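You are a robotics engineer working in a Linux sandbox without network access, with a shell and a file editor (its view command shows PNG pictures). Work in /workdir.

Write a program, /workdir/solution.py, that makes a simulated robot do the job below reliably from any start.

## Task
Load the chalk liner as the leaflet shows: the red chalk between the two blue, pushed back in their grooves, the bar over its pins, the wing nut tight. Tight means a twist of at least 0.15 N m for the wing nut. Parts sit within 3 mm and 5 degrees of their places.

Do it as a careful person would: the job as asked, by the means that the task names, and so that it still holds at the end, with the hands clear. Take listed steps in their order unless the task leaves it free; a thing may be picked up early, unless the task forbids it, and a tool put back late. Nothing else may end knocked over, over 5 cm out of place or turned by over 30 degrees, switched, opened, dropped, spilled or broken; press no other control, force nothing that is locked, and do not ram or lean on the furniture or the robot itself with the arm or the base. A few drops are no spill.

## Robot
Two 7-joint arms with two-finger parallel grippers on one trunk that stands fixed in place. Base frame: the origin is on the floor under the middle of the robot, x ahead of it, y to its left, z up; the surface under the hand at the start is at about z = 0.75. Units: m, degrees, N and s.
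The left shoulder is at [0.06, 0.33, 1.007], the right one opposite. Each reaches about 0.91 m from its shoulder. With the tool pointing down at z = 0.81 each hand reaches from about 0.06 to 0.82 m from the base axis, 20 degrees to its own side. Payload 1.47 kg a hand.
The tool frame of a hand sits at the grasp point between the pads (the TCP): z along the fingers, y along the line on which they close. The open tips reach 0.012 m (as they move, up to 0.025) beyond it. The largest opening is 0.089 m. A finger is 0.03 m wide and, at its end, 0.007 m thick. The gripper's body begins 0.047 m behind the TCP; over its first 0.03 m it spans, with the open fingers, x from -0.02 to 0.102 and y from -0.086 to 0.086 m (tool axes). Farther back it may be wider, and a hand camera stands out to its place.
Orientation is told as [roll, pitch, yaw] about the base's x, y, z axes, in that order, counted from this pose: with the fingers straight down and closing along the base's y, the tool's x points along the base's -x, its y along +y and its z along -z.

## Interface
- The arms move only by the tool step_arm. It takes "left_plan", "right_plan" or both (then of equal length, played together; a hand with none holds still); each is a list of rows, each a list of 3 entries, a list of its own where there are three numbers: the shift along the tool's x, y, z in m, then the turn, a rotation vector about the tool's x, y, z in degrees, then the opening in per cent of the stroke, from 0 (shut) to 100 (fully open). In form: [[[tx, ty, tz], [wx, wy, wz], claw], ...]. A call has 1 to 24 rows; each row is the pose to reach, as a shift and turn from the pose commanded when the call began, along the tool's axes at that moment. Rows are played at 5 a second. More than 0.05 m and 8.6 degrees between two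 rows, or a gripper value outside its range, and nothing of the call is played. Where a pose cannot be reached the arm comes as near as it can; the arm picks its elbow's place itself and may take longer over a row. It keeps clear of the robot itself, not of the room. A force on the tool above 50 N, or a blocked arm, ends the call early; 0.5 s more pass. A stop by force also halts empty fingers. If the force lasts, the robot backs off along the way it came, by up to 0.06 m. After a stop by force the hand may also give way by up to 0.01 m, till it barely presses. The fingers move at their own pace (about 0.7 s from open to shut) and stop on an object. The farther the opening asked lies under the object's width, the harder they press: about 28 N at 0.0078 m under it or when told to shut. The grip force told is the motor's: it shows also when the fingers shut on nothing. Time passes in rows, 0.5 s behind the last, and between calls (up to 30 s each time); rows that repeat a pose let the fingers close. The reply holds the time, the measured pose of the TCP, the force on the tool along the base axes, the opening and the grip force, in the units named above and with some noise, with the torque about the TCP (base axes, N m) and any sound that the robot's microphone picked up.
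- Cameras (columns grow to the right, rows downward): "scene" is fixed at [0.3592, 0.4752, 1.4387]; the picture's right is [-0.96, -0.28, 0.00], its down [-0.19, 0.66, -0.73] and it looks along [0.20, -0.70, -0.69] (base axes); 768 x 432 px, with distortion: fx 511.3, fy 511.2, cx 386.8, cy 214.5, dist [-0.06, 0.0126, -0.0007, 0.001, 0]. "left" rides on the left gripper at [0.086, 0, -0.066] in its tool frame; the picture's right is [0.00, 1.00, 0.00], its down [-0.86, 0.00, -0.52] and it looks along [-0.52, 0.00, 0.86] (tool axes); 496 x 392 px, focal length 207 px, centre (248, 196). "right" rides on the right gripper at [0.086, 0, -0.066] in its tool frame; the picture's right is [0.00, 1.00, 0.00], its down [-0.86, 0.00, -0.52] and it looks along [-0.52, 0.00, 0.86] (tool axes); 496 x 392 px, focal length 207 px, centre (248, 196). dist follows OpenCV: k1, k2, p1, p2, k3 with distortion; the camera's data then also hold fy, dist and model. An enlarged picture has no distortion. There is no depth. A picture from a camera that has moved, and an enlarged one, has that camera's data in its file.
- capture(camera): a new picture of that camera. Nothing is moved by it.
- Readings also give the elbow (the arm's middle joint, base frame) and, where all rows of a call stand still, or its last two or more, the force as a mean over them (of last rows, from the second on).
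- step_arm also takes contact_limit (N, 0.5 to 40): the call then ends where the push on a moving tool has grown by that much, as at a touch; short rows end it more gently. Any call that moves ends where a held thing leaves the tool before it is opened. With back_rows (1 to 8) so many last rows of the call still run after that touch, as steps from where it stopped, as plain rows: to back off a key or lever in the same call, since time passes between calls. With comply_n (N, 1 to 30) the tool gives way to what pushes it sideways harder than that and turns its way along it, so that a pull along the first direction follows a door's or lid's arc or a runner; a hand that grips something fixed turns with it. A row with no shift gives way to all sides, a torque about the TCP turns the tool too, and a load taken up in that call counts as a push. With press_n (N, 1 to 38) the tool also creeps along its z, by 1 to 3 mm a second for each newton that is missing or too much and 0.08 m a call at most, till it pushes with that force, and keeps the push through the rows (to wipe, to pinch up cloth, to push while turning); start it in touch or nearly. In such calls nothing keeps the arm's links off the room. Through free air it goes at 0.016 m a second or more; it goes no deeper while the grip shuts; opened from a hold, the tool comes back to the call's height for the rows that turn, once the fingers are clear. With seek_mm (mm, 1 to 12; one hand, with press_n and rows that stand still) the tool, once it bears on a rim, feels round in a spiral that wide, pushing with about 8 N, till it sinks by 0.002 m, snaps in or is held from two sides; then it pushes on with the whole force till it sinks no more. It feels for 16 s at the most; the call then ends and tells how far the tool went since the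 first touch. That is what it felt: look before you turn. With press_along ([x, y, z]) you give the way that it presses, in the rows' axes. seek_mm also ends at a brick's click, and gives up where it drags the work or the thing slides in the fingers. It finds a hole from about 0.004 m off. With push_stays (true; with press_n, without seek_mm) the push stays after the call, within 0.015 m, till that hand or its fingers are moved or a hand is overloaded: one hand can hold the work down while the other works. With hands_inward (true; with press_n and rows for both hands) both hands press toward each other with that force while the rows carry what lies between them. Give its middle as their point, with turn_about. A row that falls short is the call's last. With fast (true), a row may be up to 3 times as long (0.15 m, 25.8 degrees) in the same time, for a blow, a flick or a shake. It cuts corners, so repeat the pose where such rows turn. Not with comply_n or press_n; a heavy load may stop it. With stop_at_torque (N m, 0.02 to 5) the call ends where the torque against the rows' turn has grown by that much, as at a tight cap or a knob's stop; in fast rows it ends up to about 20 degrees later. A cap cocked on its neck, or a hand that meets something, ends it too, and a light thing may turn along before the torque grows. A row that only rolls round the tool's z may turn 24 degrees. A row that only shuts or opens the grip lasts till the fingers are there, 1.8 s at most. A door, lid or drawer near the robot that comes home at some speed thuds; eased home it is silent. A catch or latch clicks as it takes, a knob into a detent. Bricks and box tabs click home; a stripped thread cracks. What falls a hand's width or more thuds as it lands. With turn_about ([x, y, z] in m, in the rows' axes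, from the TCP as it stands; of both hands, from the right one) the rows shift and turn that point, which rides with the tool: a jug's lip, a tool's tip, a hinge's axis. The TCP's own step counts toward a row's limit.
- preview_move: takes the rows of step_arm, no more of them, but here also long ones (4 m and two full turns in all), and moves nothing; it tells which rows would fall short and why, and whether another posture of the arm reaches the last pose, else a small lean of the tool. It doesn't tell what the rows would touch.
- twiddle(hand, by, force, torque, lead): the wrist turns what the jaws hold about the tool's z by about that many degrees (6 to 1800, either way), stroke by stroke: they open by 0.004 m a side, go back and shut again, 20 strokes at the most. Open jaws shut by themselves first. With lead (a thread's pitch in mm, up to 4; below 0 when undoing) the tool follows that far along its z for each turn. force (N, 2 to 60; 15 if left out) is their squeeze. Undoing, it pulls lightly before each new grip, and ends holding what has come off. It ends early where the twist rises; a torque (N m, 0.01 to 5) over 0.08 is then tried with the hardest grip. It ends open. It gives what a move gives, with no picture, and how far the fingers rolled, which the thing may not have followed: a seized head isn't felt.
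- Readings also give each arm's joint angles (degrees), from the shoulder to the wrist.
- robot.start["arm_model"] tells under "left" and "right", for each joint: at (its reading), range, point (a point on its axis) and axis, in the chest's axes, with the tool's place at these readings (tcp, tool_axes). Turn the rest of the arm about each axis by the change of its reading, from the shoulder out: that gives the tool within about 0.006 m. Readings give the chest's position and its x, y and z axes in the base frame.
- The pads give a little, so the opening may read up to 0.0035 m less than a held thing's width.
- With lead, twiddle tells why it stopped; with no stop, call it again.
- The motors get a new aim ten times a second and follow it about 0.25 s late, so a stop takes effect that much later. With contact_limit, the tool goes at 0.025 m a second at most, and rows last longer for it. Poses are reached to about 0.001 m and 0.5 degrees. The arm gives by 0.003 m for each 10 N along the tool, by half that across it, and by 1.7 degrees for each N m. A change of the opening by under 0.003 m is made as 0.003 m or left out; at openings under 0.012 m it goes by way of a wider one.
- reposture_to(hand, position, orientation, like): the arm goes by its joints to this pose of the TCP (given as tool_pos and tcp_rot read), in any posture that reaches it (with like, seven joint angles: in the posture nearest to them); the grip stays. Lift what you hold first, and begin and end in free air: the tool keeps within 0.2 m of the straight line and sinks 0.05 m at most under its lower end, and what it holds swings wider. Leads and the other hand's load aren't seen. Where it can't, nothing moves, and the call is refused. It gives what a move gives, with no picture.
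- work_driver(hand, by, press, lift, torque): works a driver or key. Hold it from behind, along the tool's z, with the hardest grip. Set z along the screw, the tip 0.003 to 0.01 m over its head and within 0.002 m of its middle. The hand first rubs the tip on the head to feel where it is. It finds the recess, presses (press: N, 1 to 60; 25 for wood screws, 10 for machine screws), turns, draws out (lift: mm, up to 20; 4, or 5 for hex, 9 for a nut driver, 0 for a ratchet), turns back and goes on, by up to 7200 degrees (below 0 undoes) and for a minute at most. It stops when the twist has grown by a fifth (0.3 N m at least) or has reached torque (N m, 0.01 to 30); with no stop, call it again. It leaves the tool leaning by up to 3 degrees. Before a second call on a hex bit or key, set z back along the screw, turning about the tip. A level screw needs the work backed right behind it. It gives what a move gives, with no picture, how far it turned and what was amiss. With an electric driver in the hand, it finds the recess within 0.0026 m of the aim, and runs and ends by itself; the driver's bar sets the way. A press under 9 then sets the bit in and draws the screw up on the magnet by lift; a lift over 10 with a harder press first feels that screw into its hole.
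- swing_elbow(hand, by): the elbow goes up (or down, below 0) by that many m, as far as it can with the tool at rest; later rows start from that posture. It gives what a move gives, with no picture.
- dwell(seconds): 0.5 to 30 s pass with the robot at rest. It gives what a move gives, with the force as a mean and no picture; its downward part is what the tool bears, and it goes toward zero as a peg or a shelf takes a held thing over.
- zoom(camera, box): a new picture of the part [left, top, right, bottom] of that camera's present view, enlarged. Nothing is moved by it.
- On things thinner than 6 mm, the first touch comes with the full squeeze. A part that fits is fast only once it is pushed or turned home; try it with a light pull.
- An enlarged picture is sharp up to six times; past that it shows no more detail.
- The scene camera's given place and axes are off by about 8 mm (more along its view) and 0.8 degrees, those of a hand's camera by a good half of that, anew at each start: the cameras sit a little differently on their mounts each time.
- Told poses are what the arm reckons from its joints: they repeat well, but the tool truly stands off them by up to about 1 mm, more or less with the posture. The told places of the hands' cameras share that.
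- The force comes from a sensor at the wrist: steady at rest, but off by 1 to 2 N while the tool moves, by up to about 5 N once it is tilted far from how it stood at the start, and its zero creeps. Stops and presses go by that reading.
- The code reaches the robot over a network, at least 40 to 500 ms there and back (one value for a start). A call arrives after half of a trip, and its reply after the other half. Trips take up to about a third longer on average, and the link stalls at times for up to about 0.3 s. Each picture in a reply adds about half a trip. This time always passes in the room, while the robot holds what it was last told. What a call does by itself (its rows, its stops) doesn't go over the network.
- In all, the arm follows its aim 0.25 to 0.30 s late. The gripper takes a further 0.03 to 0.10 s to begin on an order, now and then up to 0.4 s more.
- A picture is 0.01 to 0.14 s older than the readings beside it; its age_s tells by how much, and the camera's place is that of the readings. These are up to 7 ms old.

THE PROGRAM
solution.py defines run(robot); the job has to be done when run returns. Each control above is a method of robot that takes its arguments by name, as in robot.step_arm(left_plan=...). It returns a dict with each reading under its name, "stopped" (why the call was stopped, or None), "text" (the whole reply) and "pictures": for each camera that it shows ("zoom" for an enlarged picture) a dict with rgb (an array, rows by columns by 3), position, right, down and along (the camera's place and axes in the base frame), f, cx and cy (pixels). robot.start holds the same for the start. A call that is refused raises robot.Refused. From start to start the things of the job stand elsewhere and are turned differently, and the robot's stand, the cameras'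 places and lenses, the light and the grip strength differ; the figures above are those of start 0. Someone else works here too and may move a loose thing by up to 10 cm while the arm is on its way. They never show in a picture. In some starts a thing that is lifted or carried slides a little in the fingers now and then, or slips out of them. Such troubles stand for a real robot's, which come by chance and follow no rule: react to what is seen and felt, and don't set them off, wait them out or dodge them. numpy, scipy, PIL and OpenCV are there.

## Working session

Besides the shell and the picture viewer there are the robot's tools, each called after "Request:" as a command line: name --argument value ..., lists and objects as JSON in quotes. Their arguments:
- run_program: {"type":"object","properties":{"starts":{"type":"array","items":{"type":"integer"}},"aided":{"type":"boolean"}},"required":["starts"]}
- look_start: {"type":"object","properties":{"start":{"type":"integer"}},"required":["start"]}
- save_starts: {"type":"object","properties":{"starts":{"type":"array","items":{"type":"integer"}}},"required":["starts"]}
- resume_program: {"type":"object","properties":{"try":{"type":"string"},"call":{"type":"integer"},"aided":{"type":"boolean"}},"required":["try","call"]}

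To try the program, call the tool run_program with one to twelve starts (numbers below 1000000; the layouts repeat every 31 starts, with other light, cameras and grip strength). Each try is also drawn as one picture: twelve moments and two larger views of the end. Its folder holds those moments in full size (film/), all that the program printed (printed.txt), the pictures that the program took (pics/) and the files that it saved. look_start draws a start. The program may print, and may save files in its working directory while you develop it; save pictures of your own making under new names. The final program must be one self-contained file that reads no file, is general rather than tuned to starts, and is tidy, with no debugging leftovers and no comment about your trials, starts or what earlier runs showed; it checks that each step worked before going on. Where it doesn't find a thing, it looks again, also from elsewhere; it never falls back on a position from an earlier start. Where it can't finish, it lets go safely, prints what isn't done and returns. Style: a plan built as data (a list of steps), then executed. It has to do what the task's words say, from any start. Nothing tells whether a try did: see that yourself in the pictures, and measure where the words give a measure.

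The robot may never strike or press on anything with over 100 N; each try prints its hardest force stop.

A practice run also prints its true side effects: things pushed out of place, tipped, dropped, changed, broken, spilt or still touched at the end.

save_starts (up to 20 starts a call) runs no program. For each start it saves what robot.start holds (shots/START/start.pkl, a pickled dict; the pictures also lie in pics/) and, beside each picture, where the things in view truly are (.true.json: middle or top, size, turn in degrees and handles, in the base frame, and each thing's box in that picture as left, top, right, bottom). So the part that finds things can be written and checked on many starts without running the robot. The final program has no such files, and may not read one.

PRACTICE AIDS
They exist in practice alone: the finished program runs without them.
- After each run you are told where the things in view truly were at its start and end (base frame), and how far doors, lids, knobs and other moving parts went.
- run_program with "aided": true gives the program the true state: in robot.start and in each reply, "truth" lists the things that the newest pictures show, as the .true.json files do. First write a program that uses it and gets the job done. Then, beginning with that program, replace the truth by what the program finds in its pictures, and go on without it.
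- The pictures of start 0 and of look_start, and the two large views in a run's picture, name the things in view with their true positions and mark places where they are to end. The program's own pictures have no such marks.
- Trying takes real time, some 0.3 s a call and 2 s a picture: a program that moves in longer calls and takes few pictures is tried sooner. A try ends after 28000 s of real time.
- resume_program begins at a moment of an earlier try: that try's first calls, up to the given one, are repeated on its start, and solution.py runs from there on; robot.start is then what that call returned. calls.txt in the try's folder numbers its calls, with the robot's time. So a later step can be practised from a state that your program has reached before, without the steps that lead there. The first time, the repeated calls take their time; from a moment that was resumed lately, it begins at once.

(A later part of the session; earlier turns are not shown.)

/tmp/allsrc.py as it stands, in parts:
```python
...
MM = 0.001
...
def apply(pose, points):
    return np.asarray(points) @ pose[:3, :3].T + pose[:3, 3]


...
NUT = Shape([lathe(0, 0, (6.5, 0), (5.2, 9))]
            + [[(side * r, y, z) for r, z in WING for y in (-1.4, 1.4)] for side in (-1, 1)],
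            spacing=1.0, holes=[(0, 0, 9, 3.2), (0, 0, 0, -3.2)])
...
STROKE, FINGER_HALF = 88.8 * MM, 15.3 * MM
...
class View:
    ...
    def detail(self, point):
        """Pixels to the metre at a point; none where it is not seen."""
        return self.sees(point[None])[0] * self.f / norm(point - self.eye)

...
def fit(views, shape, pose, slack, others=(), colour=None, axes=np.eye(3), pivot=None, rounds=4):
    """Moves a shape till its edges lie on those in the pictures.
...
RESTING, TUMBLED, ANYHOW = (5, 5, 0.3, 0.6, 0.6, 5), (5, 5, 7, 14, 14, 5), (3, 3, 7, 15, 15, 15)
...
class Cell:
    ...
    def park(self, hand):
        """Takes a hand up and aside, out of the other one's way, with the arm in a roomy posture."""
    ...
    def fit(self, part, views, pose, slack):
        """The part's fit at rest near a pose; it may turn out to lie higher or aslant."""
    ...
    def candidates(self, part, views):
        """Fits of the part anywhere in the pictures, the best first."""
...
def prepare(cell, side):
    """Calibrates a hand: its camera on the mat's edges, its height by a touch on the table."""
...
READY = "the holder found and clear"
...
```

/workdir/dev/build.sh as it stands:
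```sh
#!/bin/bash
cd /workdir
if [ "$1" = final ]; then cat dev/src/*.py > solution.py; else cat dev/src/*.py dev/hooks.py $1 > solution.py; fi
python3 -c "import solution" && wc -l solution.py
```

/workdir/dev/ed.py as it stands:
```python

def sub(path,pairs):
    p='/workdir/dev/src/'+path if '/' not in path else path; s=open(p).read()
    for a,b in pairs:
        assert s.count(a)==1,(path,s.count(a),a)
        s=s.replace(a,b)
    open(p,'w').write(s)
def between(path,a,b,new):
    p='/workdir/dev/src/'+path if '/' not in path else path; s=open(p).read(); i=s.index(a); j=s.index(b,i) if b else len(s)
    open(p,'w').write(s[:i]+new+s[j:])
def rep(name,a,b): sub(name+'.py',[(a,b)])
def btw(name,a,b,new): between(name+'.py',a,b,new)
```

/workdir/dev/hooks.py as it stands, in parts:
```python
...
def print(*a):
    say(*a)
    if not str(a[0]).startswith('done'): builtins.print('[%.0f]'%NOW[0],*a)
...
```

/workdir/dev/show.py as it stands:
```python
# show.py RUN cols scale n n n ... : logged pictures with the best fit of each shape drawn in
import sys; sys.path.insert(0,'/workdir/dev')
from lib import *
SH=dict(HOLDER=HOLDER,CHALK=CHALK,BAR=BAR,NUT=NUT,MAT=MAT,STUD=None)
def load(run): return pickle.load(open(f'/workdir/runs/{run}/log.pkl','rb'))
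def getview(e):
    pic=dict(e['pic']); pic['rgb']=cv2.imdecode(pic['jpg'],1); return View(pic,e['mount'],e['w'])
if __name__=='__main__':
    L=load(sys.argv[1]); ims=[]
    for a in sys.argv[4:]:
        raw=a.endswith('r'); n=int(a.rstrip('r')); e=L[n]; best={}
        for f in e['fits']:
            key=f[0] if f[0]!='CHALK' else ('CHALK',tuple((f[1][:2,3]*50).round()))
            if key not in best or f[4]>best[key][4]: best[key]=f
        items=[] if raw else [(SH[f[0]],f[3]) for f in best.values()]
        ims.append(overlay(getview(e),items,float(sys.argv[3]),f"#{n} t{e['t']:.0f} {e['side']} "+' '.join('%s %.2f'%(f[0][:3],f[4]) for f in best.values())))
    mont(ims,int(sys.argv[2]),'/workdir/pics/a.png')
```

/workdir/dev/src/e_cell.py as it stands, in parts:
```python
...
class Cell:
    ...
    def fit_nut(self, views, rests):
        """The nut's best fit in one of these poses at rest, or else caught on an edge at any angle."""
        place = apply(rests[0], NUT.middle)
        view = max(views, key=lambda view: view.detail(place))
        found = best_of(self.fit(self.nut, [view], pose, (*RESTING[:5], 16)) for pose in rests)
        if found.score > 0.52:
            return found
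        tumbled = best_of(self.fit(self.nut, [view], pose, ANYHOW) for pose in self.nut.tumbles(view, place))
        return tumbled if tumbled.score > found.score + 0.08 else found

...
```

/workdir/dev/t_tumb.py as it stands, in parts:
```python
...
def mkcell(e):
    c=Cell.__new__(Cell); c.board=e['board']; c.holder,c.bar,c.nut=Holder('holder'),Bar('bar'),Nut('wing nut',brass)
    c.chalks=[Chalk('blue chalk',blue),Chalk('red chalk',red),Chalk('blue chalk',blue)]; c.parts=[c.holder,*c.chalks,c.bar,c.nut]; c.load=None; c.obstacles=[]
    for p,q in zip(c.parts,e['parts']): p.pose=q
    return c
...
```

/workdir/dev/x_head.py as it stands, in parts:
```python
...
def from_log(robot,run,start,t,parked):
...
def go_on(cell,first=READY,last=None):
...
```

```bash
cd /workdir; cat dev/src/g_steps.py dev/src/z_plan.py
```

```text
# ------------------------------------------------------------------------------ the steps

def find_board(cell):
    """The board's rough pose, from the first pictures or else from pictures taken for it."""
    pictures = cell.robot.start["pictures"]
    views = [View(pictures["scene"])] + [View(pictures[hand.side], None, hand.opening) for hand in cell.hands]
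    found = find_mat(views, TABLE_ABOUT + BOARD_THICKNESS + MAT_TOP)
    for hand in cell.hands:
        if found.score < 0.25:
            hand.go(tool_pose((0.5, -0.15 * hand.sense, 1.05), -90 * hand.sense), 10 * MM)
            views.append(hand.picture())
            cell.parked.discard(hand)
            cell.park(hand)
            found = find_mat(views, TABLE_ABOUT + BOARD_THICKNESS + MAT_TOP)
    if found.score < 0.25:
        raise Setback("the board with its green mat is nowhere to be seen")
    cell.board = found.pose


def prepare(cell, side):
    """Calibrates a hand: its camera on the mat's edges, its height by a touch on the table."""
    hand = getattr(cell, side)
    hand.mount, hand.balance, hand.asked = np.eye(4), np.ones(3), STROKE
    over = cell.board[:3, 3] + (-0.03, 0, 0.17)
    first = tool_pose(over, azimuth(over - hand.shoulder) - 40 * hand.sense)
    cell.travel(hand, hand.drawn_in(first), 10 * MM)
    views = []
    for quarter in range(4):
        if quarter:
            hand.spin(90 * hand.sense)
        hand.rest(2)
        views.append(hand.picture())
    rough = find_mat(views, cell.board[2, 3] + MAT_TOP)
    if rough.score < 0.25:
        raise Setback("the mat is not under the hand")
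    cell.board, hand.asked = rough.pose, 0

    spot = apply(cell.board, (-0.15, 0, 0))
    spot[2] = TABLE_ABOUT + tip_reach(0)
    touch = tool_pose(spot, azimuth(spot - hand.shoulder) + 90 * hand.sense)
    cell.travel(hand, raised(touch, 0.03))
    touched = hand.feel(raised(touch, -0.03), 2.5)
    top = hand.place[2] - tip_reach(0) + BOARD_THICKNESS
    hand.go(raised(hand.pose, 0.05), 10 * MM)
    if not touched:
        raise Setback("the table was not felt")

    hand.mount, cell.board, miss = calibrate(views, raised(cell.board, top - cell.board[2, 3]))
    if miss > 0.5:
        raise Setback("the pictures of the mat do not agree")
    hand.balance = colour_balance(views, cell.board)
    for view in views:
        view.rgb *= hand.balance
    for part in cell.parts:
        if part.pose is None:
            found = cell.candidates(part, views)
            part.pose = found[0].pose if found and found[0].score > 0.4 else None


def on_holder(cell, part, seat):
    """How the part lies off its seat: its shift along the holder's axes, and its angle."""
    if part.pose is None:
        return np.full(3, np.inf), np.inf
    poses = [part.tidy(inv(cell.holder.pose) @ part.pose) @ symmetry for symmetry in part.symmetries]
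    return poses[0][:3, 3] - seat[:3, 3], min(norm(rotvec(inv(seat) @ pose)) for pose in poses)


def head_view(cell, hand):
    """A close picture of the holder's head and what is on it; brings the holder's pose up to date."""
    holder = cell.holder
    view = hand.close_up(apply(holder.pose, box((-58, 58), (-108, 30), (5, 32)) * MM))
    for angle in (0, -9, 9, -18, 18):
        found = cell.fit(holder, [view], holder.pose @ NUT_SEAT @ turn(z=angle) @ inv(NUT_SEAT), RESTING)
        if found.score > GOOD_FIT:
            cell.update(holder, found.pose)
            return view
    raise Setback("the holder is no longer where it was")


def aim(cell, pose):
    """Brings what is carried to a pose in the holder's frame, correcting by what the camera sees."""
    hand = cell.load.hand
    for _ in range(3):
        head_view(cell, hand)
        check_load(cell)
        tool = cell.holder.pose @ pose @ inv(cell.load.held)
        distance, angle = hand.off(tool)
        if distance > 0.4 * MM or angle > 0.7:
            hand.go(tool, 0.5 * MM, step=5 * MM)
        if distance < 2 * MM and angle < 2:
            return


def lower(cell, pose, force, step):
    """Lowers what is carried to a pose in the holder's frame; tells how far above it that ended."""
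    hand = cell.load.hand
    tool = cell.holder.pose @ pose @ inv(cell.load.held)
    hand.feel(raised(hand.pose, tool[2, 3] - hand.place[2]), force, step)
    return hand.place[2] - tool[2, 3]


def seen_at(cell, part, seat):
    """Whether a fresh look shows the part near its seat; brings its pose up to date."""
    if norm(on_holder(cell, part, seat)[0]) > 30 * MM:
        return False
    hand = cell.look_at(apply(cell.holder.pose, (0, -45 * MM, HOLDER_TOP)), LOOKING_HEIGHT)
    return cell.still_there(part, head_view(cell, hand))


def ready_holder(cell):
    """Finds the holder, takes off it what has fallen onto it, and sees that it lies well."""
    cell.locate(cell.holder)
    for part, placed in ((cell.nut, nut_is_on), (cell.bar, bar_is_on)):
        for _ in range(3):
            if part.pose is None or gap(part.shape, part.pose, HOLDER, cell.holder.pose) > 3 * MM or placed(cell):
                break
            cell.locate(part)
            if gap(part.shape, part.pose, HOLDER, cell.holder.pose) <= 3 * MM and not placed(cell):
                set_aside(cell, part)
    if cell.overhangs(cell.holder, cell.holder.pose):
        move_holder(cell, raised(cell.board, MAT_TOP), 6 * MM)
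    elif reach_at_stud(cell, cell.holder.pose) < 12 * MM:
        move_holder(cell, cell.holder.pose, 0)
    if cell.overhangs(cell.holder, cell.holder.pose) or reach_at_stud(cell, cell.holder.pose) < 10 * MM:
        raise Setback("the holder does not lie on the board within reach")


def reach_at_stud(cell, pose):
    """How much reach a hand has to spare over the stud with the holder at this pose."""
    return max(hand.spare_reach(tool_pose(apply(pose, (0, STUD_Y, 0.085)), 0)) for hand in cell.hands)


def move_holder(cell, goal, height):
    """Takes the holder by its handle to a pose, or as much nearer as it has to be, lifted by that height."""
    holder = cell.holder
    while reach_at_stud(cell, goal) < 22 * MM:
        goal = frame(-5 * MM * X) @ goal
    move = plan(cell, holder, holder.pose, [goal])
    if not move:
        raise Setback("no hand can take the holder")
    hand, grip, _ = move
    held = straddle(cell, holder, hand, grip)
    shut(hand, holder, grip, grip.hold.width - 6 * MM)
    if height:
        level = shift(*holder.pose[:2, 3], goal[2, 3]) @ turn(z=azimuth(holder.pose[:3, 0]))
        for pose in (level, goal):
            hand.feel(raised(pose, height) @ inv(held), 10)
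        hand.feel(raised(hand.pose, -height - MM), 3, step=2 * MM)
    else:
        hand.feel(frame((goal - holder.pose)[:3, 3] * LEVEL) @ hand.pose, 10)
    cell.update(holder, hand.pose @ held)
    hand.jaws(grip.opening)
    hand.go(raised(hand.pose, HOVER), 5 * MM, step=10 * MM)
    cell.locate(holder)


def push_back(cell, chalk, seat, short):
    """Pushes a chalk along its groove with the side of the shut fingers."""
    seat = cell.holder.pose @ seat
    for hand, yaw in product(cell.hands, (180, 0)):
        home = seat @ shift(-CHALK_HALF - FINGER_HALF + MM, 0, tip_reach(0) - 4 * MM) @ turn(z=yaw) @ DOWN
        start = frame(-seat[:3, 0] * (short + 9 * MM)) @ home
        if hand.can(raised(start, HOVER)) and hand.can(home):
            hand.asked = 0
            cell.travel(hand, raised(start, HOVER))
            if not hand.feel(start, 3):
                hand.feel(home, 8, step=2 * MM)
                chalk.pose = seat
                hand.go(start)
            hand.go(raised(start, HOVER), 5 * MM)
            return
    raise Setback(f"no hand reaches the end of the {chalk.name}")


def chalk_is_in(cell, groove):
    """Whether the chalk lies right back in its groove; one that lies short of that is pushed back."""
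    chalk, seat = cell.chalks[groove], CHALK_SEATS[groove]
    for _ in range(3):
        if not seen_at(cell, chalk, seat):
            return False
        (aside, along, up), angle = on_holder(cell, chalk, seat)
        if abs(aside) > 2 * MM or abs(up) > 2 * MM or angle > 3.5 or along > 1.5 * MM:
            return False
        if along > (-2.2 if cell.clamped else -1.3) * MM:
            return True
        if cell.clamped:
            stroke(cell, LOOSENING, cell.nut.place)
        push_back(cell, chalk, seat, -along)
    return False


def seat_chalk(cell, groove):
    """Lays a chalk in its groove a little short of the end, and slides it back."""
    chalk = cell.chalks[groove]
    if chalk_is_in(cell, groove):
        return
    if chalk.pose is None or norm(on_holder(cell, chalk, CHALK_SEATS[groove])[0]) < 30 * MM:
        cell.locate(chalk)
        if chalk_is_in(cell, groove):
            return
    if norm(on_holder(cell, cell.bar, BAR_SEAT)[0]) < 10 * MM:
        if nut_is_on(cell):
            raise Setback(f"the {chalk.name} is out of its groove under the screwed-on bar")
        cell.locate(cell.bar)
        set_aside(cell, cell.bar)
    seat = fetch(cell, chalk, [CHALK_SEATS[groove] @ end for end in chalk.symmetries], lambda grip: grip.cost < 3)
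    hand, short = cell.load.hand, shift(y=-5 * MM) @ seat
    cell.travel(hand, cell.holder.pose @ raised(short, 22 * MM) @ inv(cell.load.held))
    aim(cell, raised(short, 9 * MM))
    if lower(cell, raised(short, 0.6 * MM), 2.5, 2 * MM) > 2 * MM:
        raise Setback(f"the {chalk.name} does not go into its groove")
    head_view(cell, hand)
    check_load(cell)
    along = on_holder(cell, chalk, seat)[0][1]
    hand.feel(frame(cell.holder.pose[:3, 1] * (0.8 * MM - along)) @ hand.pose, 5, step=1.5 * MM)
    let_go(cell)
    if not chalk_is_in(cell, groove):
        raise Setback(f"the {chalk.name} does not lie in its groove")


def bar_is_on(cell):
    if not seen_at(cell, cell.bar, BAR_SEAT):
        return False
    off, angle = on_holder(cell, cell.bar, BAR_SEAT)
    return norm(off[:2]) < 2 * MM and abs(off[2]) < 1.8 * MM and angle < 3


def seat_bar(cell):
    """Lowers the bar over the stud and the pins, its wide side to the chalks, and lets it down."""
    if bar_is_on(cell):
        return
    fetch(cell, cell.bar, [raised(BAR_SEAT, 4 * MM)], lambda grip: grip.cost < 1.5)
    over = raised(BAR_SEAT, STUD_TOP + 4 * MM + BAR_HALF[2] - BAR_SEAT[2, 3])
    hand = cell.load.hand
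    cell.travel(hand, cell.holder.pose @ raised(over, 8 * MM) @ inv(cell.load.held))
    for _ in range(4):
        aim(cell, over)
        if lower(cell, raised(BAR_SEAT, -MM), 3, 2 * MM) < 7 * MM:
            break
        hand.go(cell.holder.pose @ over @ inv(cell.load.held), step=5 * MM)
    else:
        raise Setback("the bar does not go over its pins")
    let_go(cell)
    cell.bar.pose = cell.holder.pose @ BAR_SEAT
    if not bar_is_on(cell):
        raise Setback("the bar does not lie flat over its pins")


def check_chalks(cell):
    for groove, chalk in enumerate(cell.chalks):
        if not chalk_is_in(cell, groove):
            raise Setback(f"the {chalk.name} is not back in its groove")


# ---- the wing nut

WRIST_RANGE = 150               # strokes keep the wrist within so many degrees of its middle
WINGS_FREE = 50 * MM            # the opening at which the fingers pass round the wings
# A kind of stroke: its angle (clockwise), the angle of each row, the push that keeps the loose holder
# from turning along, and the twist that ends it (N m).  Tightening goes to twice the twist asked for.
Stroke = namedtuple("Stroke", "angle step press twist")
RUNNING, TIGHTENING, LOOSENING = Stroke(180, 20, 12, 0.12), Stroke(180, 8, 28, 0.30), Stroke(-60, 5, 35, 0.8)


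def nut_height(cell):
    return on_holder(cell, cell.nut, NUT_SEAT)[0][2]


def nut_is_on(cell):
    """Whether a fresh look shows the nut upright on the stud."""
    if norm(on_holder(cell, cell.nut, NUT_SEAT)[0]) > 20 * MM:
        return False
    return on_stud(cell, cell.look_at(cell.nut.place, LOOKING_HEIGHT))


def on_stud(cell, hand):
    """Whether the hand's camera shows the nut on the stud; brings its height and turn up to date."""
    def on_axis(height, pose):
        seat = cell.holder.pose @ raised(NUT_SEAT, height)
        return seat @ turn(z=azimuth(pose[:3, 0]) - azimuth(seat[:3, 0]))

    head_view(cell, hand)
    highest = STUD_TOP - NUT_SEAT[2, 3]
    guess = on_axis(np.clip(nut_height(cell), 0, highest), cell.nut.pose)
    view = hand.close_up(around(NUT, guess, 8 * MM))
    found = fit([view], NUT, guess, (1.2, 1.2, 2, 1.5, 1.5, 20), cell.things(cell.nut)[1:], brass)
    # One picture tells the distance least well: slide the fit along the line of sight onto the stud.
    ray = unit(apply(found.pose, NUT.middle) - view.eye)
    place = found.pose[:3, 3] + ray * ((guess - found.pose)[:2, 3] @ ray[:2]) / (ray[:2] @ ray[:2] + 0.08)
    off = apply(inv(cell.holder.pose @ NUT_SEAT), place)
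    if found.score < 0.4 or norm(off[:2]) > 2 * MM or off[2] > highest + 1.5 * MM or found.pose[2, 2] < 0.99:
        return False
    cell.nut.pose = on_axis(off[2], found.pose)
    return True


def start_nut(cell):
    """Holds the nut just over the stud and lets it settle onto the thread by its own weight.

    Pushed on by the stiff arm, it would jerk the light holder as the thread takes, and the chalks with it.
    """
    if nut_is_on(cell):
        return
    cell.clamped = False
    fetch(cell, cell.nut, [NUT_START @ turn(z=yaw) for yaw in range(0, 360, 30)], square_pinch)
    hand = cell.load.hand
    start = min((NUT_START @ turn(z=yaw) for yaw in range(0, 360, 5)),
                key=lambda seat: abs(hand.wrist_at(cell.holder.pose @ seat @ inv(cell.load.held)) + 120))
    cell.travel(hand, cell.holder.pose @ raised(start, 12 * MM) @ inv(cell.load.held))
    aim(cell, raised(start, 2.5 * MM))
    cell.nut.pose, cell.load = hand.pose @ cell.load.held, None
    hand.jaws(WINGS_FREE)
    if not on_stud(cell, hand):
        raise Setback("the nut has not stayed on the stud")


def square_pinch(grip):
    return grip.hold is Nut.pinch and grip.held[2, 2] < -0.999 and abs(grip.held[0, 3]) < MM


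def take_wings(cell, way):
    """Shuts the fingers on the wings of the nut on the stud, the wrist ready for a stroke that way."""
    def pinch(hand):
        place = apply(cell.nut.pose, Nut.pinch.point) + (tip_reach(0) - 2.8 * MM) * Z
        return min((tool_pose(place, azimuth(cell.nut.pose[:3, 0]) + half) for half in (0, 180)),
                   key=lambda tool: abs(way * hand.wrist_at(tool) + WRIST_RANGE - 95))

    def check(hand):
        if not on_stud(cell, hand):
            raise Setback("the nut is not on the stud")

    hand = max(cell.hands, key=lambda hand: min(hand.spare_reach(pinch(hand)), 20 * MM)
               + 12 * MM * (hand not in cell.parked))
    hand.asked = WINGS_FREE
    if hand.off(pinch(hand))[0] > 9 * MM:
        cell.travel(hand, raised(pinch(hand), HOVER))
        check(hand)
        hand.feel(pinch(hand), 3)
    else:
        hand.spin(hand.wrist_at(pinch(hand)) - hand.wrist_at(hand.pose))
        hand.go(pinch(hand))
    check(hand)
    tool = pinch(hand)
    if hand.off(tool)[0] > 0.4 * MM or hand.off(tool)[1] > 1.5:
        hand.go(tool, 0.6 * MM, step=4 * MM)
    hand.jaws(0)
    if not hand.holding or hand.opening > 4.5 * MM:
        hand.jaws(WINGS_FREE)
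        raise Setback("the fingers did not shut on the wings")
    return hand


def stroke(cell, kind, home):
    """Turns the nut by one stroke and gives the angle; notes whether the twist ended it.

    The loose holder creeps a little with each stroke, so it is drawn back till the nut is at home.
    """
    way = np.sign(kind.angle)
    hand = take_wings(cell, way)
    held, start, place = inv(hand.pose) @ cell.nut.pose, hand.wrist, hand.place
    hand.rest(5, press_n=kind.press)
    stopped = hand.spin(way * min(abs(kind.angle), WRIST_RANGE - way * hand.wrist), kind.step,
                        press_n=kind.press, stop_at_torque=kind.twist)
    cell.clamped, angle = "torque" in (stopped or ""), hand.wrist - start
    hand.ease()
    astray = (home - hand.place) * LEVEL
    if norm(astray) > 8 * MM:
        hand.feel(frame(unit(astray) * 8 * MM) @ hand.pose, 6, step=2 * MM)
    cell.update(cell.holder, frame((hand.place - place) * LEVEL) @ cell.holder.pose)
    cell.nut.pose = hand.pose @ held
    hand.jaws(WINGS_FREE)
    hand.move(raised(hand.pose, 5 * MM))
    return angle


def run_nut_down(cell):
    """Screws the nut on lightly till it stands just above the bar."""
    home = cell.nut.place
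    for _ in range(30):
        if cell.clamped or nut_height(cell) < 1.6 * MM:
            return
        stroke(cell, RUNNING, home)
    raise Setback("the nut does not run down the stud")


def tighten(cell):
    """Turns the nut till the twist is reached, and makes sure that it is reached again at once."""
    reached, home = False, cell.nut.place
    for _ in range(20):
        if stroke(cell, TIGHTENING, home) < 25 and reached and cell.clamped:
            return
        reached = cell.clamped
    raise Setback("the nut does not come tight")


def check_all(cell):
    """The last look: every part in its place."""
    check_chalks(cell)
    if not bar_is_on(cell):
        raise Setback("the bar does not lie flat over its pins")
    if not cell.clamped or not nut_is_on(cell) or nut_height(cell) > 3.5 * MM:
        raise Setback("the nut is not tight on the bar")


def hands_clear(cell):
    for hand in cell.hands:
        cell.park(hand)


def make_safe(cell):
    """After a setback: sets down what is still held, frees the hands and looks for what fell."""
    load = cell.load
    if load and load.hand.holding:
        if load.part is cell.nut and norm(on_holder(cell, cell.nut, NUT_START)[0]) < 5 * MM:
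            let_go(cell)        # the thread may have taken it
            return
        try:
            carry_to_table(cell)
        finally:
            set_down(cell)
        return
    cell.load = None
    for hand in cell.hands:
        if hand.place[2] < TABLE_ABOUT + 0.1:
            hand.move(raised(hand.pose, HOVER), 10 * MM)
    if load:
        cell.locate(load.part)


# ------------------------------------------------------------------------------- the plan

# After a setback the plan goes on from the step named by resume; steps that are done only look.
Step = namedtuple("Step", "name action arguments setbacks resume")
READY = "the holder found and clear"

PLAN = [
    Step("the board found", find_board, (), 1, None),
    Step("the left hand calibrated", prepare, ("left",), 2, None),
    Step("the right hand calibrated", prepare, ("right",), 2, None),
    Step(READY, ready_holder, (), 5, None),
    Step("a blue chalk back in the far groove", seat_chalk, (2,), 8, READY),
    Step("the red chalk back in the middle groove", seat_chalk, (1,), 8, READY),
    Step("a blue chalk back in the near groove", seat_chalk, (0,), 8, READY),
    Step("the bar over its pins", seat_bar, (), 10, READY),
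    Step("the chalks still right back", check_chalks, (), 3, READY),
    Step("the wing nut on its thread", start_nut, (), 12, READY),
    Step("the chalks not shaken out", check_chalks, (), 3, READY),
    Step("the wing nut run down", run_nut_down, (), 6, READY),
    Step("the chalks right back before they are clamped", check_chalks, (), 3, READY),
    Step("the wing nut tight", tighten, (), 4, READY),
    Step("every part seen in its place", check_all, (), 2, READY),
    Step("the hands clear", hands_clear, (), 2, None),
]


def attempt(action, *arguments):
    """Carries out an action; tells whether it went through."""
    try:
        action(*arguments)
    except Setback as setback:
        print("  setback:", setback)
        return False
    except (ArithmeticError, LookupError, TypeError, ValueError, cv2.error) as fault:
        print("  setback: the pictures or readings made no sense:", repr(fault))
        return False
    return True


def run(robot):
    cell, names = Cell(robot), [step.name for step in PLAN]
    setbacks, number = Counter(), 0
    while number < len(PLAN):
        step = PLAN[number]
        if attempt(step.action, cell, *step.arguments):
            print("done:", step.name)
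            number += 1
            continue
        setbacks[step.name] += 1
        attempt(make_safe, cell)
        if setbacks[step.name] > step.setbacks:
            attempt(hands_clear, cell)
            print("NOT DONE:", "; ".join(names[number:]))
            return
        number = names.index(step.resume or step.name)
```

```bash
cd /workdir; cat dev/t_tumb.py; cat dev/x_head.py dev/x11.py dev/xb.sh; cat dev/hooks.py; ls runs | tail -30
```

```text
import sys; sys.path.insert(0,'/workdir/dev')
from show import *
def mkcell(e):
    c=Cell.__new__(Cell); c.board=e['board']; c.holder,c.bar,c.nut=Holder('holder'),Bar('bar'),Nut('wing nut',brass)
    c.chalks=[Chalk('blue chalk',blue),Chalk('red chalk',red),Chalk('blue chalk',blue)]; c.parts=[c.holder,*c.chalks,c.bar,c.nut]; c.load=None; c.obstacles=[]
    for p,q in zip(c.parts,e['parts']): p.pose=q
    return c
if __name__=='__main__':
    L=load(sys.argv[1]); ims=[]
    for n in map(int,sys.argv[2:]):
        e=L[n]; c=mkcell(e); v=getview(e); t=time.time(); f=c.candidates(c.nut,[v])
        print(n,e['side'],'%.1fs'%(time.time()-t),[('%.2f'%g.score,g.count,(apply(g.pose,NUT.middle)*1000).round(1),g.pose[2,:3].round(2)) for g in f[:2]])
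        ims.append(overlay(v,[(NUT,f[0].pose)] if f else [],0.8,'#%d %.2f'%(n,f[0].score if f else 0)))
    mont(ims,4,'/workdir/pics/a.png')

def restore(robot,run):
    s=pickle.load(open(f'/workdir/runs/{run}/state.pkl','rb')); now=dict(robot.start)
    class R:
        start={**s['start'],**{k:v for k,v in now.items() if k!='pictures'}}
        def __getattr__(self,n): return getattr(robot,n)
    cell=Cell(R()); cell.board=s['board']
    for h,m in zip(cell.hands,s['mounts']): h.mount=m
    for p,q in zip(cell.parts,s['parts']): p.pose=q
    cell.parked={h for h in cell.hands if h.side in s['parked']}
    return cell
def snap(cell,hand,part,tag='',m=12*MM):
    v=hand.close_up(around(part.shape,part.pose,m))
    f=fit([v],part.shape,part.pose,(4,4,4,15,15,15),(),part.colour)
    say('snap #%d'%v.n,tag,'%.2f'%f.score,_p6(f.pose),'up',f.pose[2,:3].round(2),'w %.1f'%(hand.opening*1000),'sq',hand.squeeze,'F',hand.force,'z %.1f'%(hand.place[2]*1000)); return f
def refit(cell,hand,part,tag=''):
    f=snap(cell,hand,part,tag); part.pose=cell.nut.put(f.pose,partial(cell.level,part)); return f
def from_log(robot,run,start,t,parked):
    L=pickle.load(open(f'/workdir/runs/{run}/log.pkl','rb')); now=dict(robot.start); s0=pickle.load(open(f'/workdir/shots/{start}/start.pkl','rb'))
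    class R:
        start={**s0,**{k:v for k,v in now.items() if k!='pictures'}}
        def __getattr__(self,n): return getattr(robot,n)
    cell=Cell(R()); e=[e for e in L if e['t']>=t][0]; cell.board=e['board']
    for h in cell.hands: h.mount=[e for e in L if e['side']==h.side][-1]['mount'] if sum(e['side']==h.side for e in L)>4 else h.mount
    for p,q in zip(cell.parts,e['parts']): p.pose=q
    cell.parked={h for h in cell.hands if h.side in parked}
    return cell
def slides(cell,hand,tag):
    H=cell.holder.pose; v=hand.close_up(apply(H, box((-58, 58), (-108, 30), (5, 32)) * MM)); out=[]
    h=fit([v],HOLDER,H,(3,3,2,2,2,3),[(BAR,H@BAR_SEAT)]).pose
    for k,c in enumerate(cell.chalks):
        p=H@CHALK_SEATS[k]; others=[(BAR,H@BAR_SEAT)]
        f=fit([v],CHALK,p@shift(c.slide([v],p,others)),RESTING,others,c.colour); out.append('%6.1f'%((inv(p)@f.pose)[0,3]*1000))
    say('SL #%d'%v.n,tag,*out,'holder',_p6(inv(H)@h),'tcp',(hand.place*1000).round(1),'F',hand.force,'M',hand.moment)
def go_on(cell,first=READY,last=None):
    names=[s.name for s in PLAN]; setbacks,number=Counter(),names.index(first)
    while number<len(PLAN):
        step=PLAN[number]
        if attempt(step.action,cell,*step.arguments):
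            print('done:',step.name); number+=1
            if step.name==last: return
            continue
        setbacks[step.name]+=1; attempt(make_safe,cell)
        if setbacks[step.name]>step.setbacks: print('NOT DONE',names[number:]); return
        number=names.index(step.resume or step.name)
def _run(robot):
    t=robot.start['time']
    if t>160: cell=from_log(robot,'050_start36',5,178,['left'])
    else: cell=from_log(robot,'050_start40',9,147,['left'])
    cell.right.asked=STROKE
    go_on(cell,READY)
#!/bin/bash
cd /workdir; cat dev/src/*.py dev/hooks.py dev/x_head.py $1 > solution.py; python3 -c "import solution"


# ======== development hooks ========
import pickle, time, traceback
LOG=[]; NOW=[0.0]; TRUTH=[None]; CELL=[None]
def _p6(p): return ' '.join('%.1f'%v for v in np.r_[p[:3,3]*1000,rotvec(p)])
import builtins
def say(*a):
    with open('trace.txt','a') as f: builtins.print('[%6.1f]'%NOW[0],*a,file=f)
def print(*a):
    say(*a)
    if not str(a[0]).startswith('done'): builtins.print('[%.0f]'%NOW[0],*a)
_read=Hand.read
def read(self,reply):
    _read(self,reply); self.moment=np.array(reply[self.side+'_moment']); NOW[0]=reply.get('time',NOW[0])
    for l in reply.get('text','').split('\n'):
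        if l.startswith(self.side+' hand') and ('reach' in l or 'short' in l): say('SHORT',l[:200],self.joints)
        if l.startswith('sound') or 'microphone' in l: say('SOUND',l[:200])
    if self.stopped: say('STOP',self.side,self.stopped[:110],'at',(self.place*1000).round(1),'F',self.force,'M',self.moment)
Hand.read=read
_view=Hand._view
def view_(self,pic):
    v=_view(self,pic); v.n=len(LOG)
    c=CELL[0]
    LOG.append(dict(t=NOW[0],side=self.side,mount=self.mount,w=self.opening,pic={**{k:pic[k] for k in pic if k!='rgb'},'jpg':cv2.imencode('.jpg',pic['rgb'],[1,96])[1]},fits=[],
        board=c.board,parts=[p.pose for p in c.parts]))
    return v
Hand._view=view_
_cinit=Cell.__init__
def cinit(self,robot): _cinit(self,robot); CELL[0]=self
Cell.__init__=cinit
_NAMES={id(HOLDER):'HOLDER',id(CHALK):'CHALK',id(BAR):'BAR',id(NUT):'NUT',id(MAT):'MAT'}
_fit=fit
def fit(views,shape,pose,slack,*a,**k):
    f=_fit(views,shape,pose,slack,*a,**k)
    if len(views)==1 and hasattr(views[0],'n'): LOG[views[0].n]['fits'].append((_NAMES[id(shape)],pose,tuple(slack),f.pose,f.score,f.count))
    return f
_st=Cell.still_there
def st(self,part,view,*a):
    old=part.pose; n0=len(LOG[view.n]['fits']); r=_st(self,part,view,*a); fs=max(LOG[view.n]['fits'][n0:],key=lambda f:f[4])
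    say('  see',part.name,'#%d'%view.n,r,'score %.2f n %d'%fs[4:6],'moved',((part.pose-old)[:3,3]*1000).round(1),'at',_p6(part.pose)); return r
Cell.still_there=st
_cf=Cell.confirm
def cf(self,part):
    r=_cf(self,part); say('  confirm',part.name,'#%d'%(len(LOG)-1),r,'best %.2f'%max([f[4] for f in LOG[-1]['fits']] or [0]),_p6(part.pose)); return r
Cell.confirm=cf
_cl=check_load
def check_load(cell):
    _cl(cell); say('  held #%d'%(len(LOG)-1),_p6(cell.load.held),'score',['%.2f'%f[4] for f in LOG[-1]['fits'][-2:]],'w %.1f'%(cell.load.hand.opening*1000),np.round(cell.load.hand.joints))
_pick=straddle
def straddle(cell,part,hand,grip):
    say('pick',part.name,hand.side,'cost %.2f'%grip.cost,'w %.1f'%(grip.hold.width*1000),'tool',(grip.tool[:3,3]*1000).round(1),'z',grip.tool[:3,2].round(2),'x',grip.tool[:3,0].round(2),'held',_p6(grip.held),np.round(hand.joints)); return _pick(cell,part,hand,grip)
_pd=put_down
def put_down(cell,goal):
    t=goal@inv(cell.load.held); say('put_down',_p6(goal),'tool z',t[:3,2].round(2),'x',t[:3,0].round(2),'wrist_at %.0f'%cell.load.hand.wrist_at(t)); _pd(cell,goal)
_dr=scoop
def scoop(cell,part): say('scoop',part.name); return _dr(cell,part)
_rk=rake
def rake(cell,part): say('rake',part.name); _rk(cell,part); h=[h for h in cell.hands if h not in cell.parked][0]; say('  raked',h.side,_p6(h.pose),np.round(h.joints))
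_oh=on_holder
def on_holder(cell,part,seat):
    r=_oh(cell,part,seat)
    if norm(r[0])<0.03: say('  on_holder',part.name,(r[0]*1000).round(2),'%.1f'%r[1])
    return r
_lo=lower
def lower(*a):
    r=_lo(*a); say('  lower ended %.1f above'%(r*1000)); return r
_pb=push_back
def push_back(cell,chalk,seat,short): say('push_back',chalk.name,short); _pb(cell,chalk,seat,short)
_spin=Hand.spin
def spin(self,angle,*a,**k):
    w,z=self.wrist,self.place.copy(); r=_spin(self,angle,*a,**k)
    say('  spin %.0f'%angle,{n:v for n,v in k.items() if n!='turn_about'},'wrist %.0f -> %.0f'%(w,self.wrist),'moved',((self.place-z)*1000).round(2),'z %.1f'%(self.place[2]*1000),'F',self.force,'M',self.moment,'w %.1f'%(self.opening*1000)); return r
Hand.spin=spin
_rp=Hand.reposture
def rp(self,goal): q=self.joints; _rp(self,goal); say('  reposture',self.side,q,'->',self.joints)
Hand.reposture=rp
_os=on_stud
def on_stud(cell,hand):
    r=_os(cell,hand); fs=LOG[-1]['fits'][-1]; say('  on_stud #%d'%(len(LOG)-1),r,'score %.2f n %d'%fs[4:6],_p6(inv(cell.holder.pose@NUT_SEAT)@fs[3]),'h %.2f'%(inv(cell.holder.pose@NUT_SEAT)@cell.nut.pose*1000)[2,3],'holder',_p6(cell.holder.pose)); return r
_hv=head_view
def head_view(cell,hand):
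    old=cell.holder.pose; v=_hv(cell,hand); fs=LOG[-1]['fits'][-1]
    say('  see holder #%d'%v.n,'score %.2f n %d'%fs[4:6],'moved',((cell.holder.pose-old)[:3,3]*1000).round(1),'at',_p6(cell.holder.pose)); return v
_play=Hand.play
def play(self,rows,**k):
    r=_play(self,rows,**k)
    if CELL[0] and CELL[0].load and CELL[0].load.part is CELL[0].nut and norm(rows[-1][0])<0.002 and norm(rows[-1][1])<0.01: say('    play',(rows[-1][0]*1000).round(2),'z %.1f'%(self.place[2]*1000),'F',self.force)
    return r
Hand.play=play
_ease=Hand.ease
def ease(self): _ease(self); say('    ease z %.1f'%(self.place[2]*1000),'F',self.force,'M',self.moment)
Hand.ease=ease
_at=attempt
def attempt(action,*a):
    say('==',action.__name__,a[1:])
    def wrapped(*a):
        try: action(*a)
        except Setback: raise
        except Exception: print('FAULT',traceback.format_exc()); raise
    return _at(wrapped,*a)
_run=run
def run(robot):
    np.set_printoptions(suppress=True,linewidth=200)
    try: _run(robot)
    except Exception: traceback.print_exc(); print(traceback.format_exc())
    finally: pickle.dump(LOG,open('log.pkl','wb'))
039_start19
040_start19
041_start19
042_start19
043_start19
044_start19
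045_start19
046_start19
047_start19
048_start19
049_start23
049_start24
049_start25
049_start26
049_start29
049_start30
049_start50
050_start31
050_start32
050_start33
050_start34
050_start35
050_start36
050_start37
050_start38
050_start39
050_start40
051_start36
052_start40
053_start36
```

```bash
cd /workdir; dev/build.sh; cat > /tmp/d.py <<'E'
import sys; sys.path.insert(0,'/workdir/dev')
from t_tumb import *
for r,ns in (('050_start39',[95]),('049_start26',[60,61]),('049_start25',[58])):
    L=load(r)
    for n in ns:
        e=L[n]; c=mkcell(e); v=getview(e); f=c.candidates(c.nut,[v])
        print(r,n,[('%.2f'%g.score,g.count,round(v.detail(apply(g.pose,NUT.middle)))) for g in f])
L=load('053_start36')
for n,e in enumerate(L):
    old=[f for f in e['fits'] if f[0]=='NUT']
    if len(old)>20 and e['t']>700:
        v=getview(e); print(n,round(e['t']),round(v.f),'%.2f'%max(f[4] for f in old), end=' | ')
E
python3 /tmp/d.py; grep -n "#5[6-9]\|#60" runs/049_start25/trace.txt | cut -c1-200
```

```text
2100 solution.py
050_start39 95 [('0.52', 131, 644), ('0.28', 163, 613), ('0.26', 175, 640), ('0.23', 191, 588)]
049_start26 60 [('0.46', 186, 771)]
049_start26 61 [('0.50', 180, 1248)]
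049_start25 58 [('0.44', 170, 4659), ('0.40', 212, 4930)]
127 741 1026 0.57 | 139 799 942 0.56 | 151 855 965 0.54 | 156 886 900 0.55 | 162 916 336 0.41 | 163 925 1091 0.35 | 164 930 872 0.33 | 166 936 336 0.38 | 167 945 1110 0.63 | 168 951 1039 0.37 | 172 959 352 0.49 | 173 965 1140 0.31 | 175 972 343 0.45 | 176 982 891 0.37 | 177 988 862 0.55 | 178 994 207 0.43 | 180 999 1057 0.36 | 182 1013 351 0.54 | 183 1018 1013 0.35 | 184 1025 207 0.53 | 186 1030 1140 0.30 | 201 1064 335 0.48 | 202 1070 1066 0.35 | 204 1076 345 0.39 | 205 1084 1026 0.32 | 206 1089 921 0.30 | 207 1096 207 0.50 | 209 1103 1140 0.31 | 210 1117 207 0.54 | 212 1122 1013 0.36 | 213 1138 207 0.51 | 215 1144 1039 0.25 | 219 1152 334 0.29 | 220 1165 207 0.63 | 222 1170 976 0.30 | 235 1197 334 0.60 | 236 1202 988 0.34 | 238 1208 335 0.30 | 239 1216 1053 0.33 | 240 1222 207 0.38 | 242 1228 1080 0.31 | 244 1234 314 0.64 | 245 1239 1091 0.61 | 255 1262 891 0.25 | 257 1274 334 0.41 | 258 1282 1127 0.32 | 259 1287 1126 0.36 | 261 1293 346 0.35 | 262 1299 1053 0.35 | 263 1305 921 0.46 | 265 1311 334 0.44 | 266 1319 941 0.46 | 276 1343 986 0.28 | 278 1349 345 0.41 | 279 1356 881 0.27 | 280 1361 1080 0.22 | 282 1367 344 0.34 | 283 1375 932 0.27 | 284 1380 862 0.29 | 286 1386 333 0.31 | 287 1397 1126 0.32 | 291 1407 331 0.59 | 292 1412 1140 0.32 | 296 1420 335 0.65 | 297 1426 1140 0.38 | 298 1432 207 0.54 | 300 1438 1015 0.27 | 301 1444 207 0.57 | 303 1449 976 0.28 | 304 1455 207 0.52 | 306 1461 1140 0.27 | 317 1484 335 0.49 | 318 1489 1053 0.36 | 320 1495 334 0.32 | 321 1504 958 0.32 | 322 1509 1110 0.34 | 323 1516 207 0.32 | 325 1522 1127 0.35 | 327 1528 312 0.42 | 328 1537 1026 0.36 | 329 1542 1057 0.30 | 333 1552 338 0.54 | 334 1558 1126 0.37 | 339 1570 207 0.49 | 341 1576 891 0.31 | 135:[ 277.4]   see holder #56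 score 0.75 n 369 moved [0.2 0.7 0.2] at 575.8 74.9 763.1 0.1 0.0 -0.4
137:[ 277.4]   on_stud #57 False score 0.38 n 213 -1.1 -1.4 11.2 1.6 -1.7 -104.4 h 10.96 holder 575.8 74.9 763.1 0.1 0.0 -0.4
138:[ 278.6]   confirm wing nut #58 True best 0.60 574.7 60.4 802.0 11.1 -0.9 -99.5
140:[ 287.1]   see holder #59 score 0.74 n 322 moved [ 0.1 -0.2  0. ] at 575.9 74.7 763.2 0.1 0.0 -0.4
142:[ 287.1]   on_stud #60 False score 0.37 n 214 -1.1 -1.5 11.1 1.2 -2.0 -104.6 h 10.87 holder 575.9 74.7 763.2 0.1 0.0 -0.4
```

```bash
cd /workdir; cat > /tmp/e.py <<'E'
import sys; sys.path.insert(0,'/workdir/dev')
from ed import *
rep('e_cell','''        if found.score > 0.52:
            return found
        tumbled =''','''        if found.score > 0.52 or view.detail(place) < 1.5 / MM:
            return found
        tumbled =''')
rep('e_cell','''"""The nut's best fit in one of these poses at rest, or else caught on an edge at any angle."""''','''"""The nut's best fit in one of these poses at rest or, seen from near, caught on an edge at any angle."""''')
E
python3 /tmp/e.py; dev/build.sh; cat > /tmp/d.py <<'E'
import sys; sys.path.insert(0,'/workdir/dev')
from t_tumb import *
L=load('049_start25'); e=L[58]; c=mkcell(e); v=getview(e); f=c.fit(c.nut,[v],c.nut.pose,RESTING); print(f.score,f.pose.round(3))
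L=load('053_start36')
for n in (162,163,164,166,167,168,172,173,175,178,182,184):
    e=L[n]; c=mkcell(e); v=getview(e); f=c.candidates(c.nut,[v]); print(n,e['side'],[('%.2f'%g.score,round(v.detail(apply(g.pose,NUT.middle))),(apply(g.pose,NUT.middle)*1000).round()) for g in f[:2]])
E
python3 /tmp/d.py; sed -n 608,616p runs/053_start36/calls.txt | cut -c1-200; grep -n "^\[ *9[01]" runs/053_start36/trace.txt | cut -c1-220
```

```text
2100 solution.py
0.5759459170373482 [[-0.164  0.977 -0.14   0.575]
 [-0.979 -0.178 -0.098  0.06 ]
 [-0.12   0.121  0.985  0.802]
 [ 0.     0.     0.     1.   ]]
162 right [('0.34', 1245, array([580., -67., 769.]))]
163 right [('0.58', 6964, array([582., -67., 768.]))]
164 right [('0.59', 5573, array([582., -67., 768.]))]
166 right [('0.28', 1217, array([582., -69., 769.]))]
167 right [('0.60', 7047, array([582., -67., 768.]))]
168 right [('0.59', 6389, array([582., -67., 768.]))]
172 right [('0.40', 1148, array([580., -67., 769.]))]
173 right [('0.60', 7103, array([582., -68., 766.]))]
175 right [('0.31', 1212, array([585., -58., 768.]))]
178 right [('0.30', 685, array([583., -60., 769.]))]
182 left [('0.40', 1036, array([579., -68., 756.]))]
184 left [('0.40', 550, array([590., -60., 769.]))]
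608 908.0 s step_arm
609 908.2 s zoom
610 909.4 s step_arm
611 911.5 s step_arm
612 912.9 s step_arm
613 914.2 s step_arm
614 914.3 s zoom
615 916.0 s step_arm
616 916.2 s capture
523:[ 900.6]   see wing nut #157 True score 0.67 n 206 moved [1.9 2.  0.1] at 516.7 -64.3 750.2 0.0 0.1 -0.4
524:[ 905.3]   see wing nut #158 True score 0.64 n 145 moved [-0.2  0.   0. ] at 516.5 -64.3 750.2 0.0 -0.0 -0.1
525:[ 908.0]   held #159 -0.1 0.1 33.6 0.3 179.8 -0.1 score ['0.58'] w 2.9 [ -34.   90.   96.  108.  -88.   95. -105.]
526:[ 911.5] STOP right stopped in row 7 (right hand): the held thing left the tool; the commanded pose is now the measured one at [ 630.8 -116.7  839.4] F [0.1 0.6 0. ] M [-0.1   0.05  0.  ]
527:[ 911.5]   setback: the right hand was stopped: stopped in row 7 (right hand): the held thing left the tool; the commanded pose is now the measured one
528:[ 911.5] == make_safe ()
529:[ 914.2]   confirm wing nut #160 False best 0.03 517.1 -63.3 766.4 0.6 -0.4 -0.1
```

```bash
cd /workdir; cat > dev/x12.py <<'E'
def _run(robot):
    cell=from_log(robot,'053_start36',5,914,['left'])
    cell.right.asked=STROKE
    cell.park(cell.right)
    prepare(cell,'left')
    go_on(cell,READY)
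E
dev/xb.sh dev/x12.py
```

```text
(no output)
```

Request:
resume_program --try "053_start36" --call 613 --aided true

```text
start 36: the program ran to its end; ended at 1610 s after 527 calls; force stops 0; side effects: none; picture: runs/054_start36/film.png
truly, at the start (base frame, m): blue chalk middle [0.676, -0.335, 0.775], turned -90.0 degrees; red chalk middle [0.631, -0.335, 0.775], turned -90.0 degrees; blue chalk middle [0.721, -0.335, 0.775], turned -90.0 degrees; clamp bar middle [0.67, 0.07, 0.774], turned 180.0 degrees; wing nut middle [0.765, 0.07, 0.771], turned -90.0 degrees; liner holder middle [0.675, -0.108, 0.781], turned 180.0 degrees
truly, at the end (base frame, m): blue chalk middle [0.645, -0.177, 0.778], turned -89.0 degrees; red chalk middle [0.68, -0.177, 0.778], turned -89.0 degrees; blue chalk middle [0.715, -0.176, 0.778], turned 91.0 degrees; clamp bar middle [0.679, -0.137, 0.787], turned -179.0 degrees; wing nut middle [0.679, -0.127, 0.8], turned -61.0 degrees
truly, parts that move: stationery drawer slides from 0 (shut) to 270 (open) mm: 0 at the start, 0 to 0 on the way, 0 at the end; white-clipped folder cover turns from 0 (shut) to 182 (open) degrees: -0 at the start, -0 to -0 on the way, -0 at the end; manila folder cover turns from 0 (shut) to 182 (open) degrees: -0 at the start, -0 to -0 on the way, -0 at the end; navy folder cover turns from 0 (shut) to 182 (open) degrees: -0 at the start, -0 to -0 on the way, -0 at the end
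[1036]   setback: the bar has left the fingers
[1259]   setback: the wing nut has rolled
[1310]   setback: the right hand was stopped: stopped in row 6 (right hand): the held thing left the tool; the commanded pose is now the measured one
```

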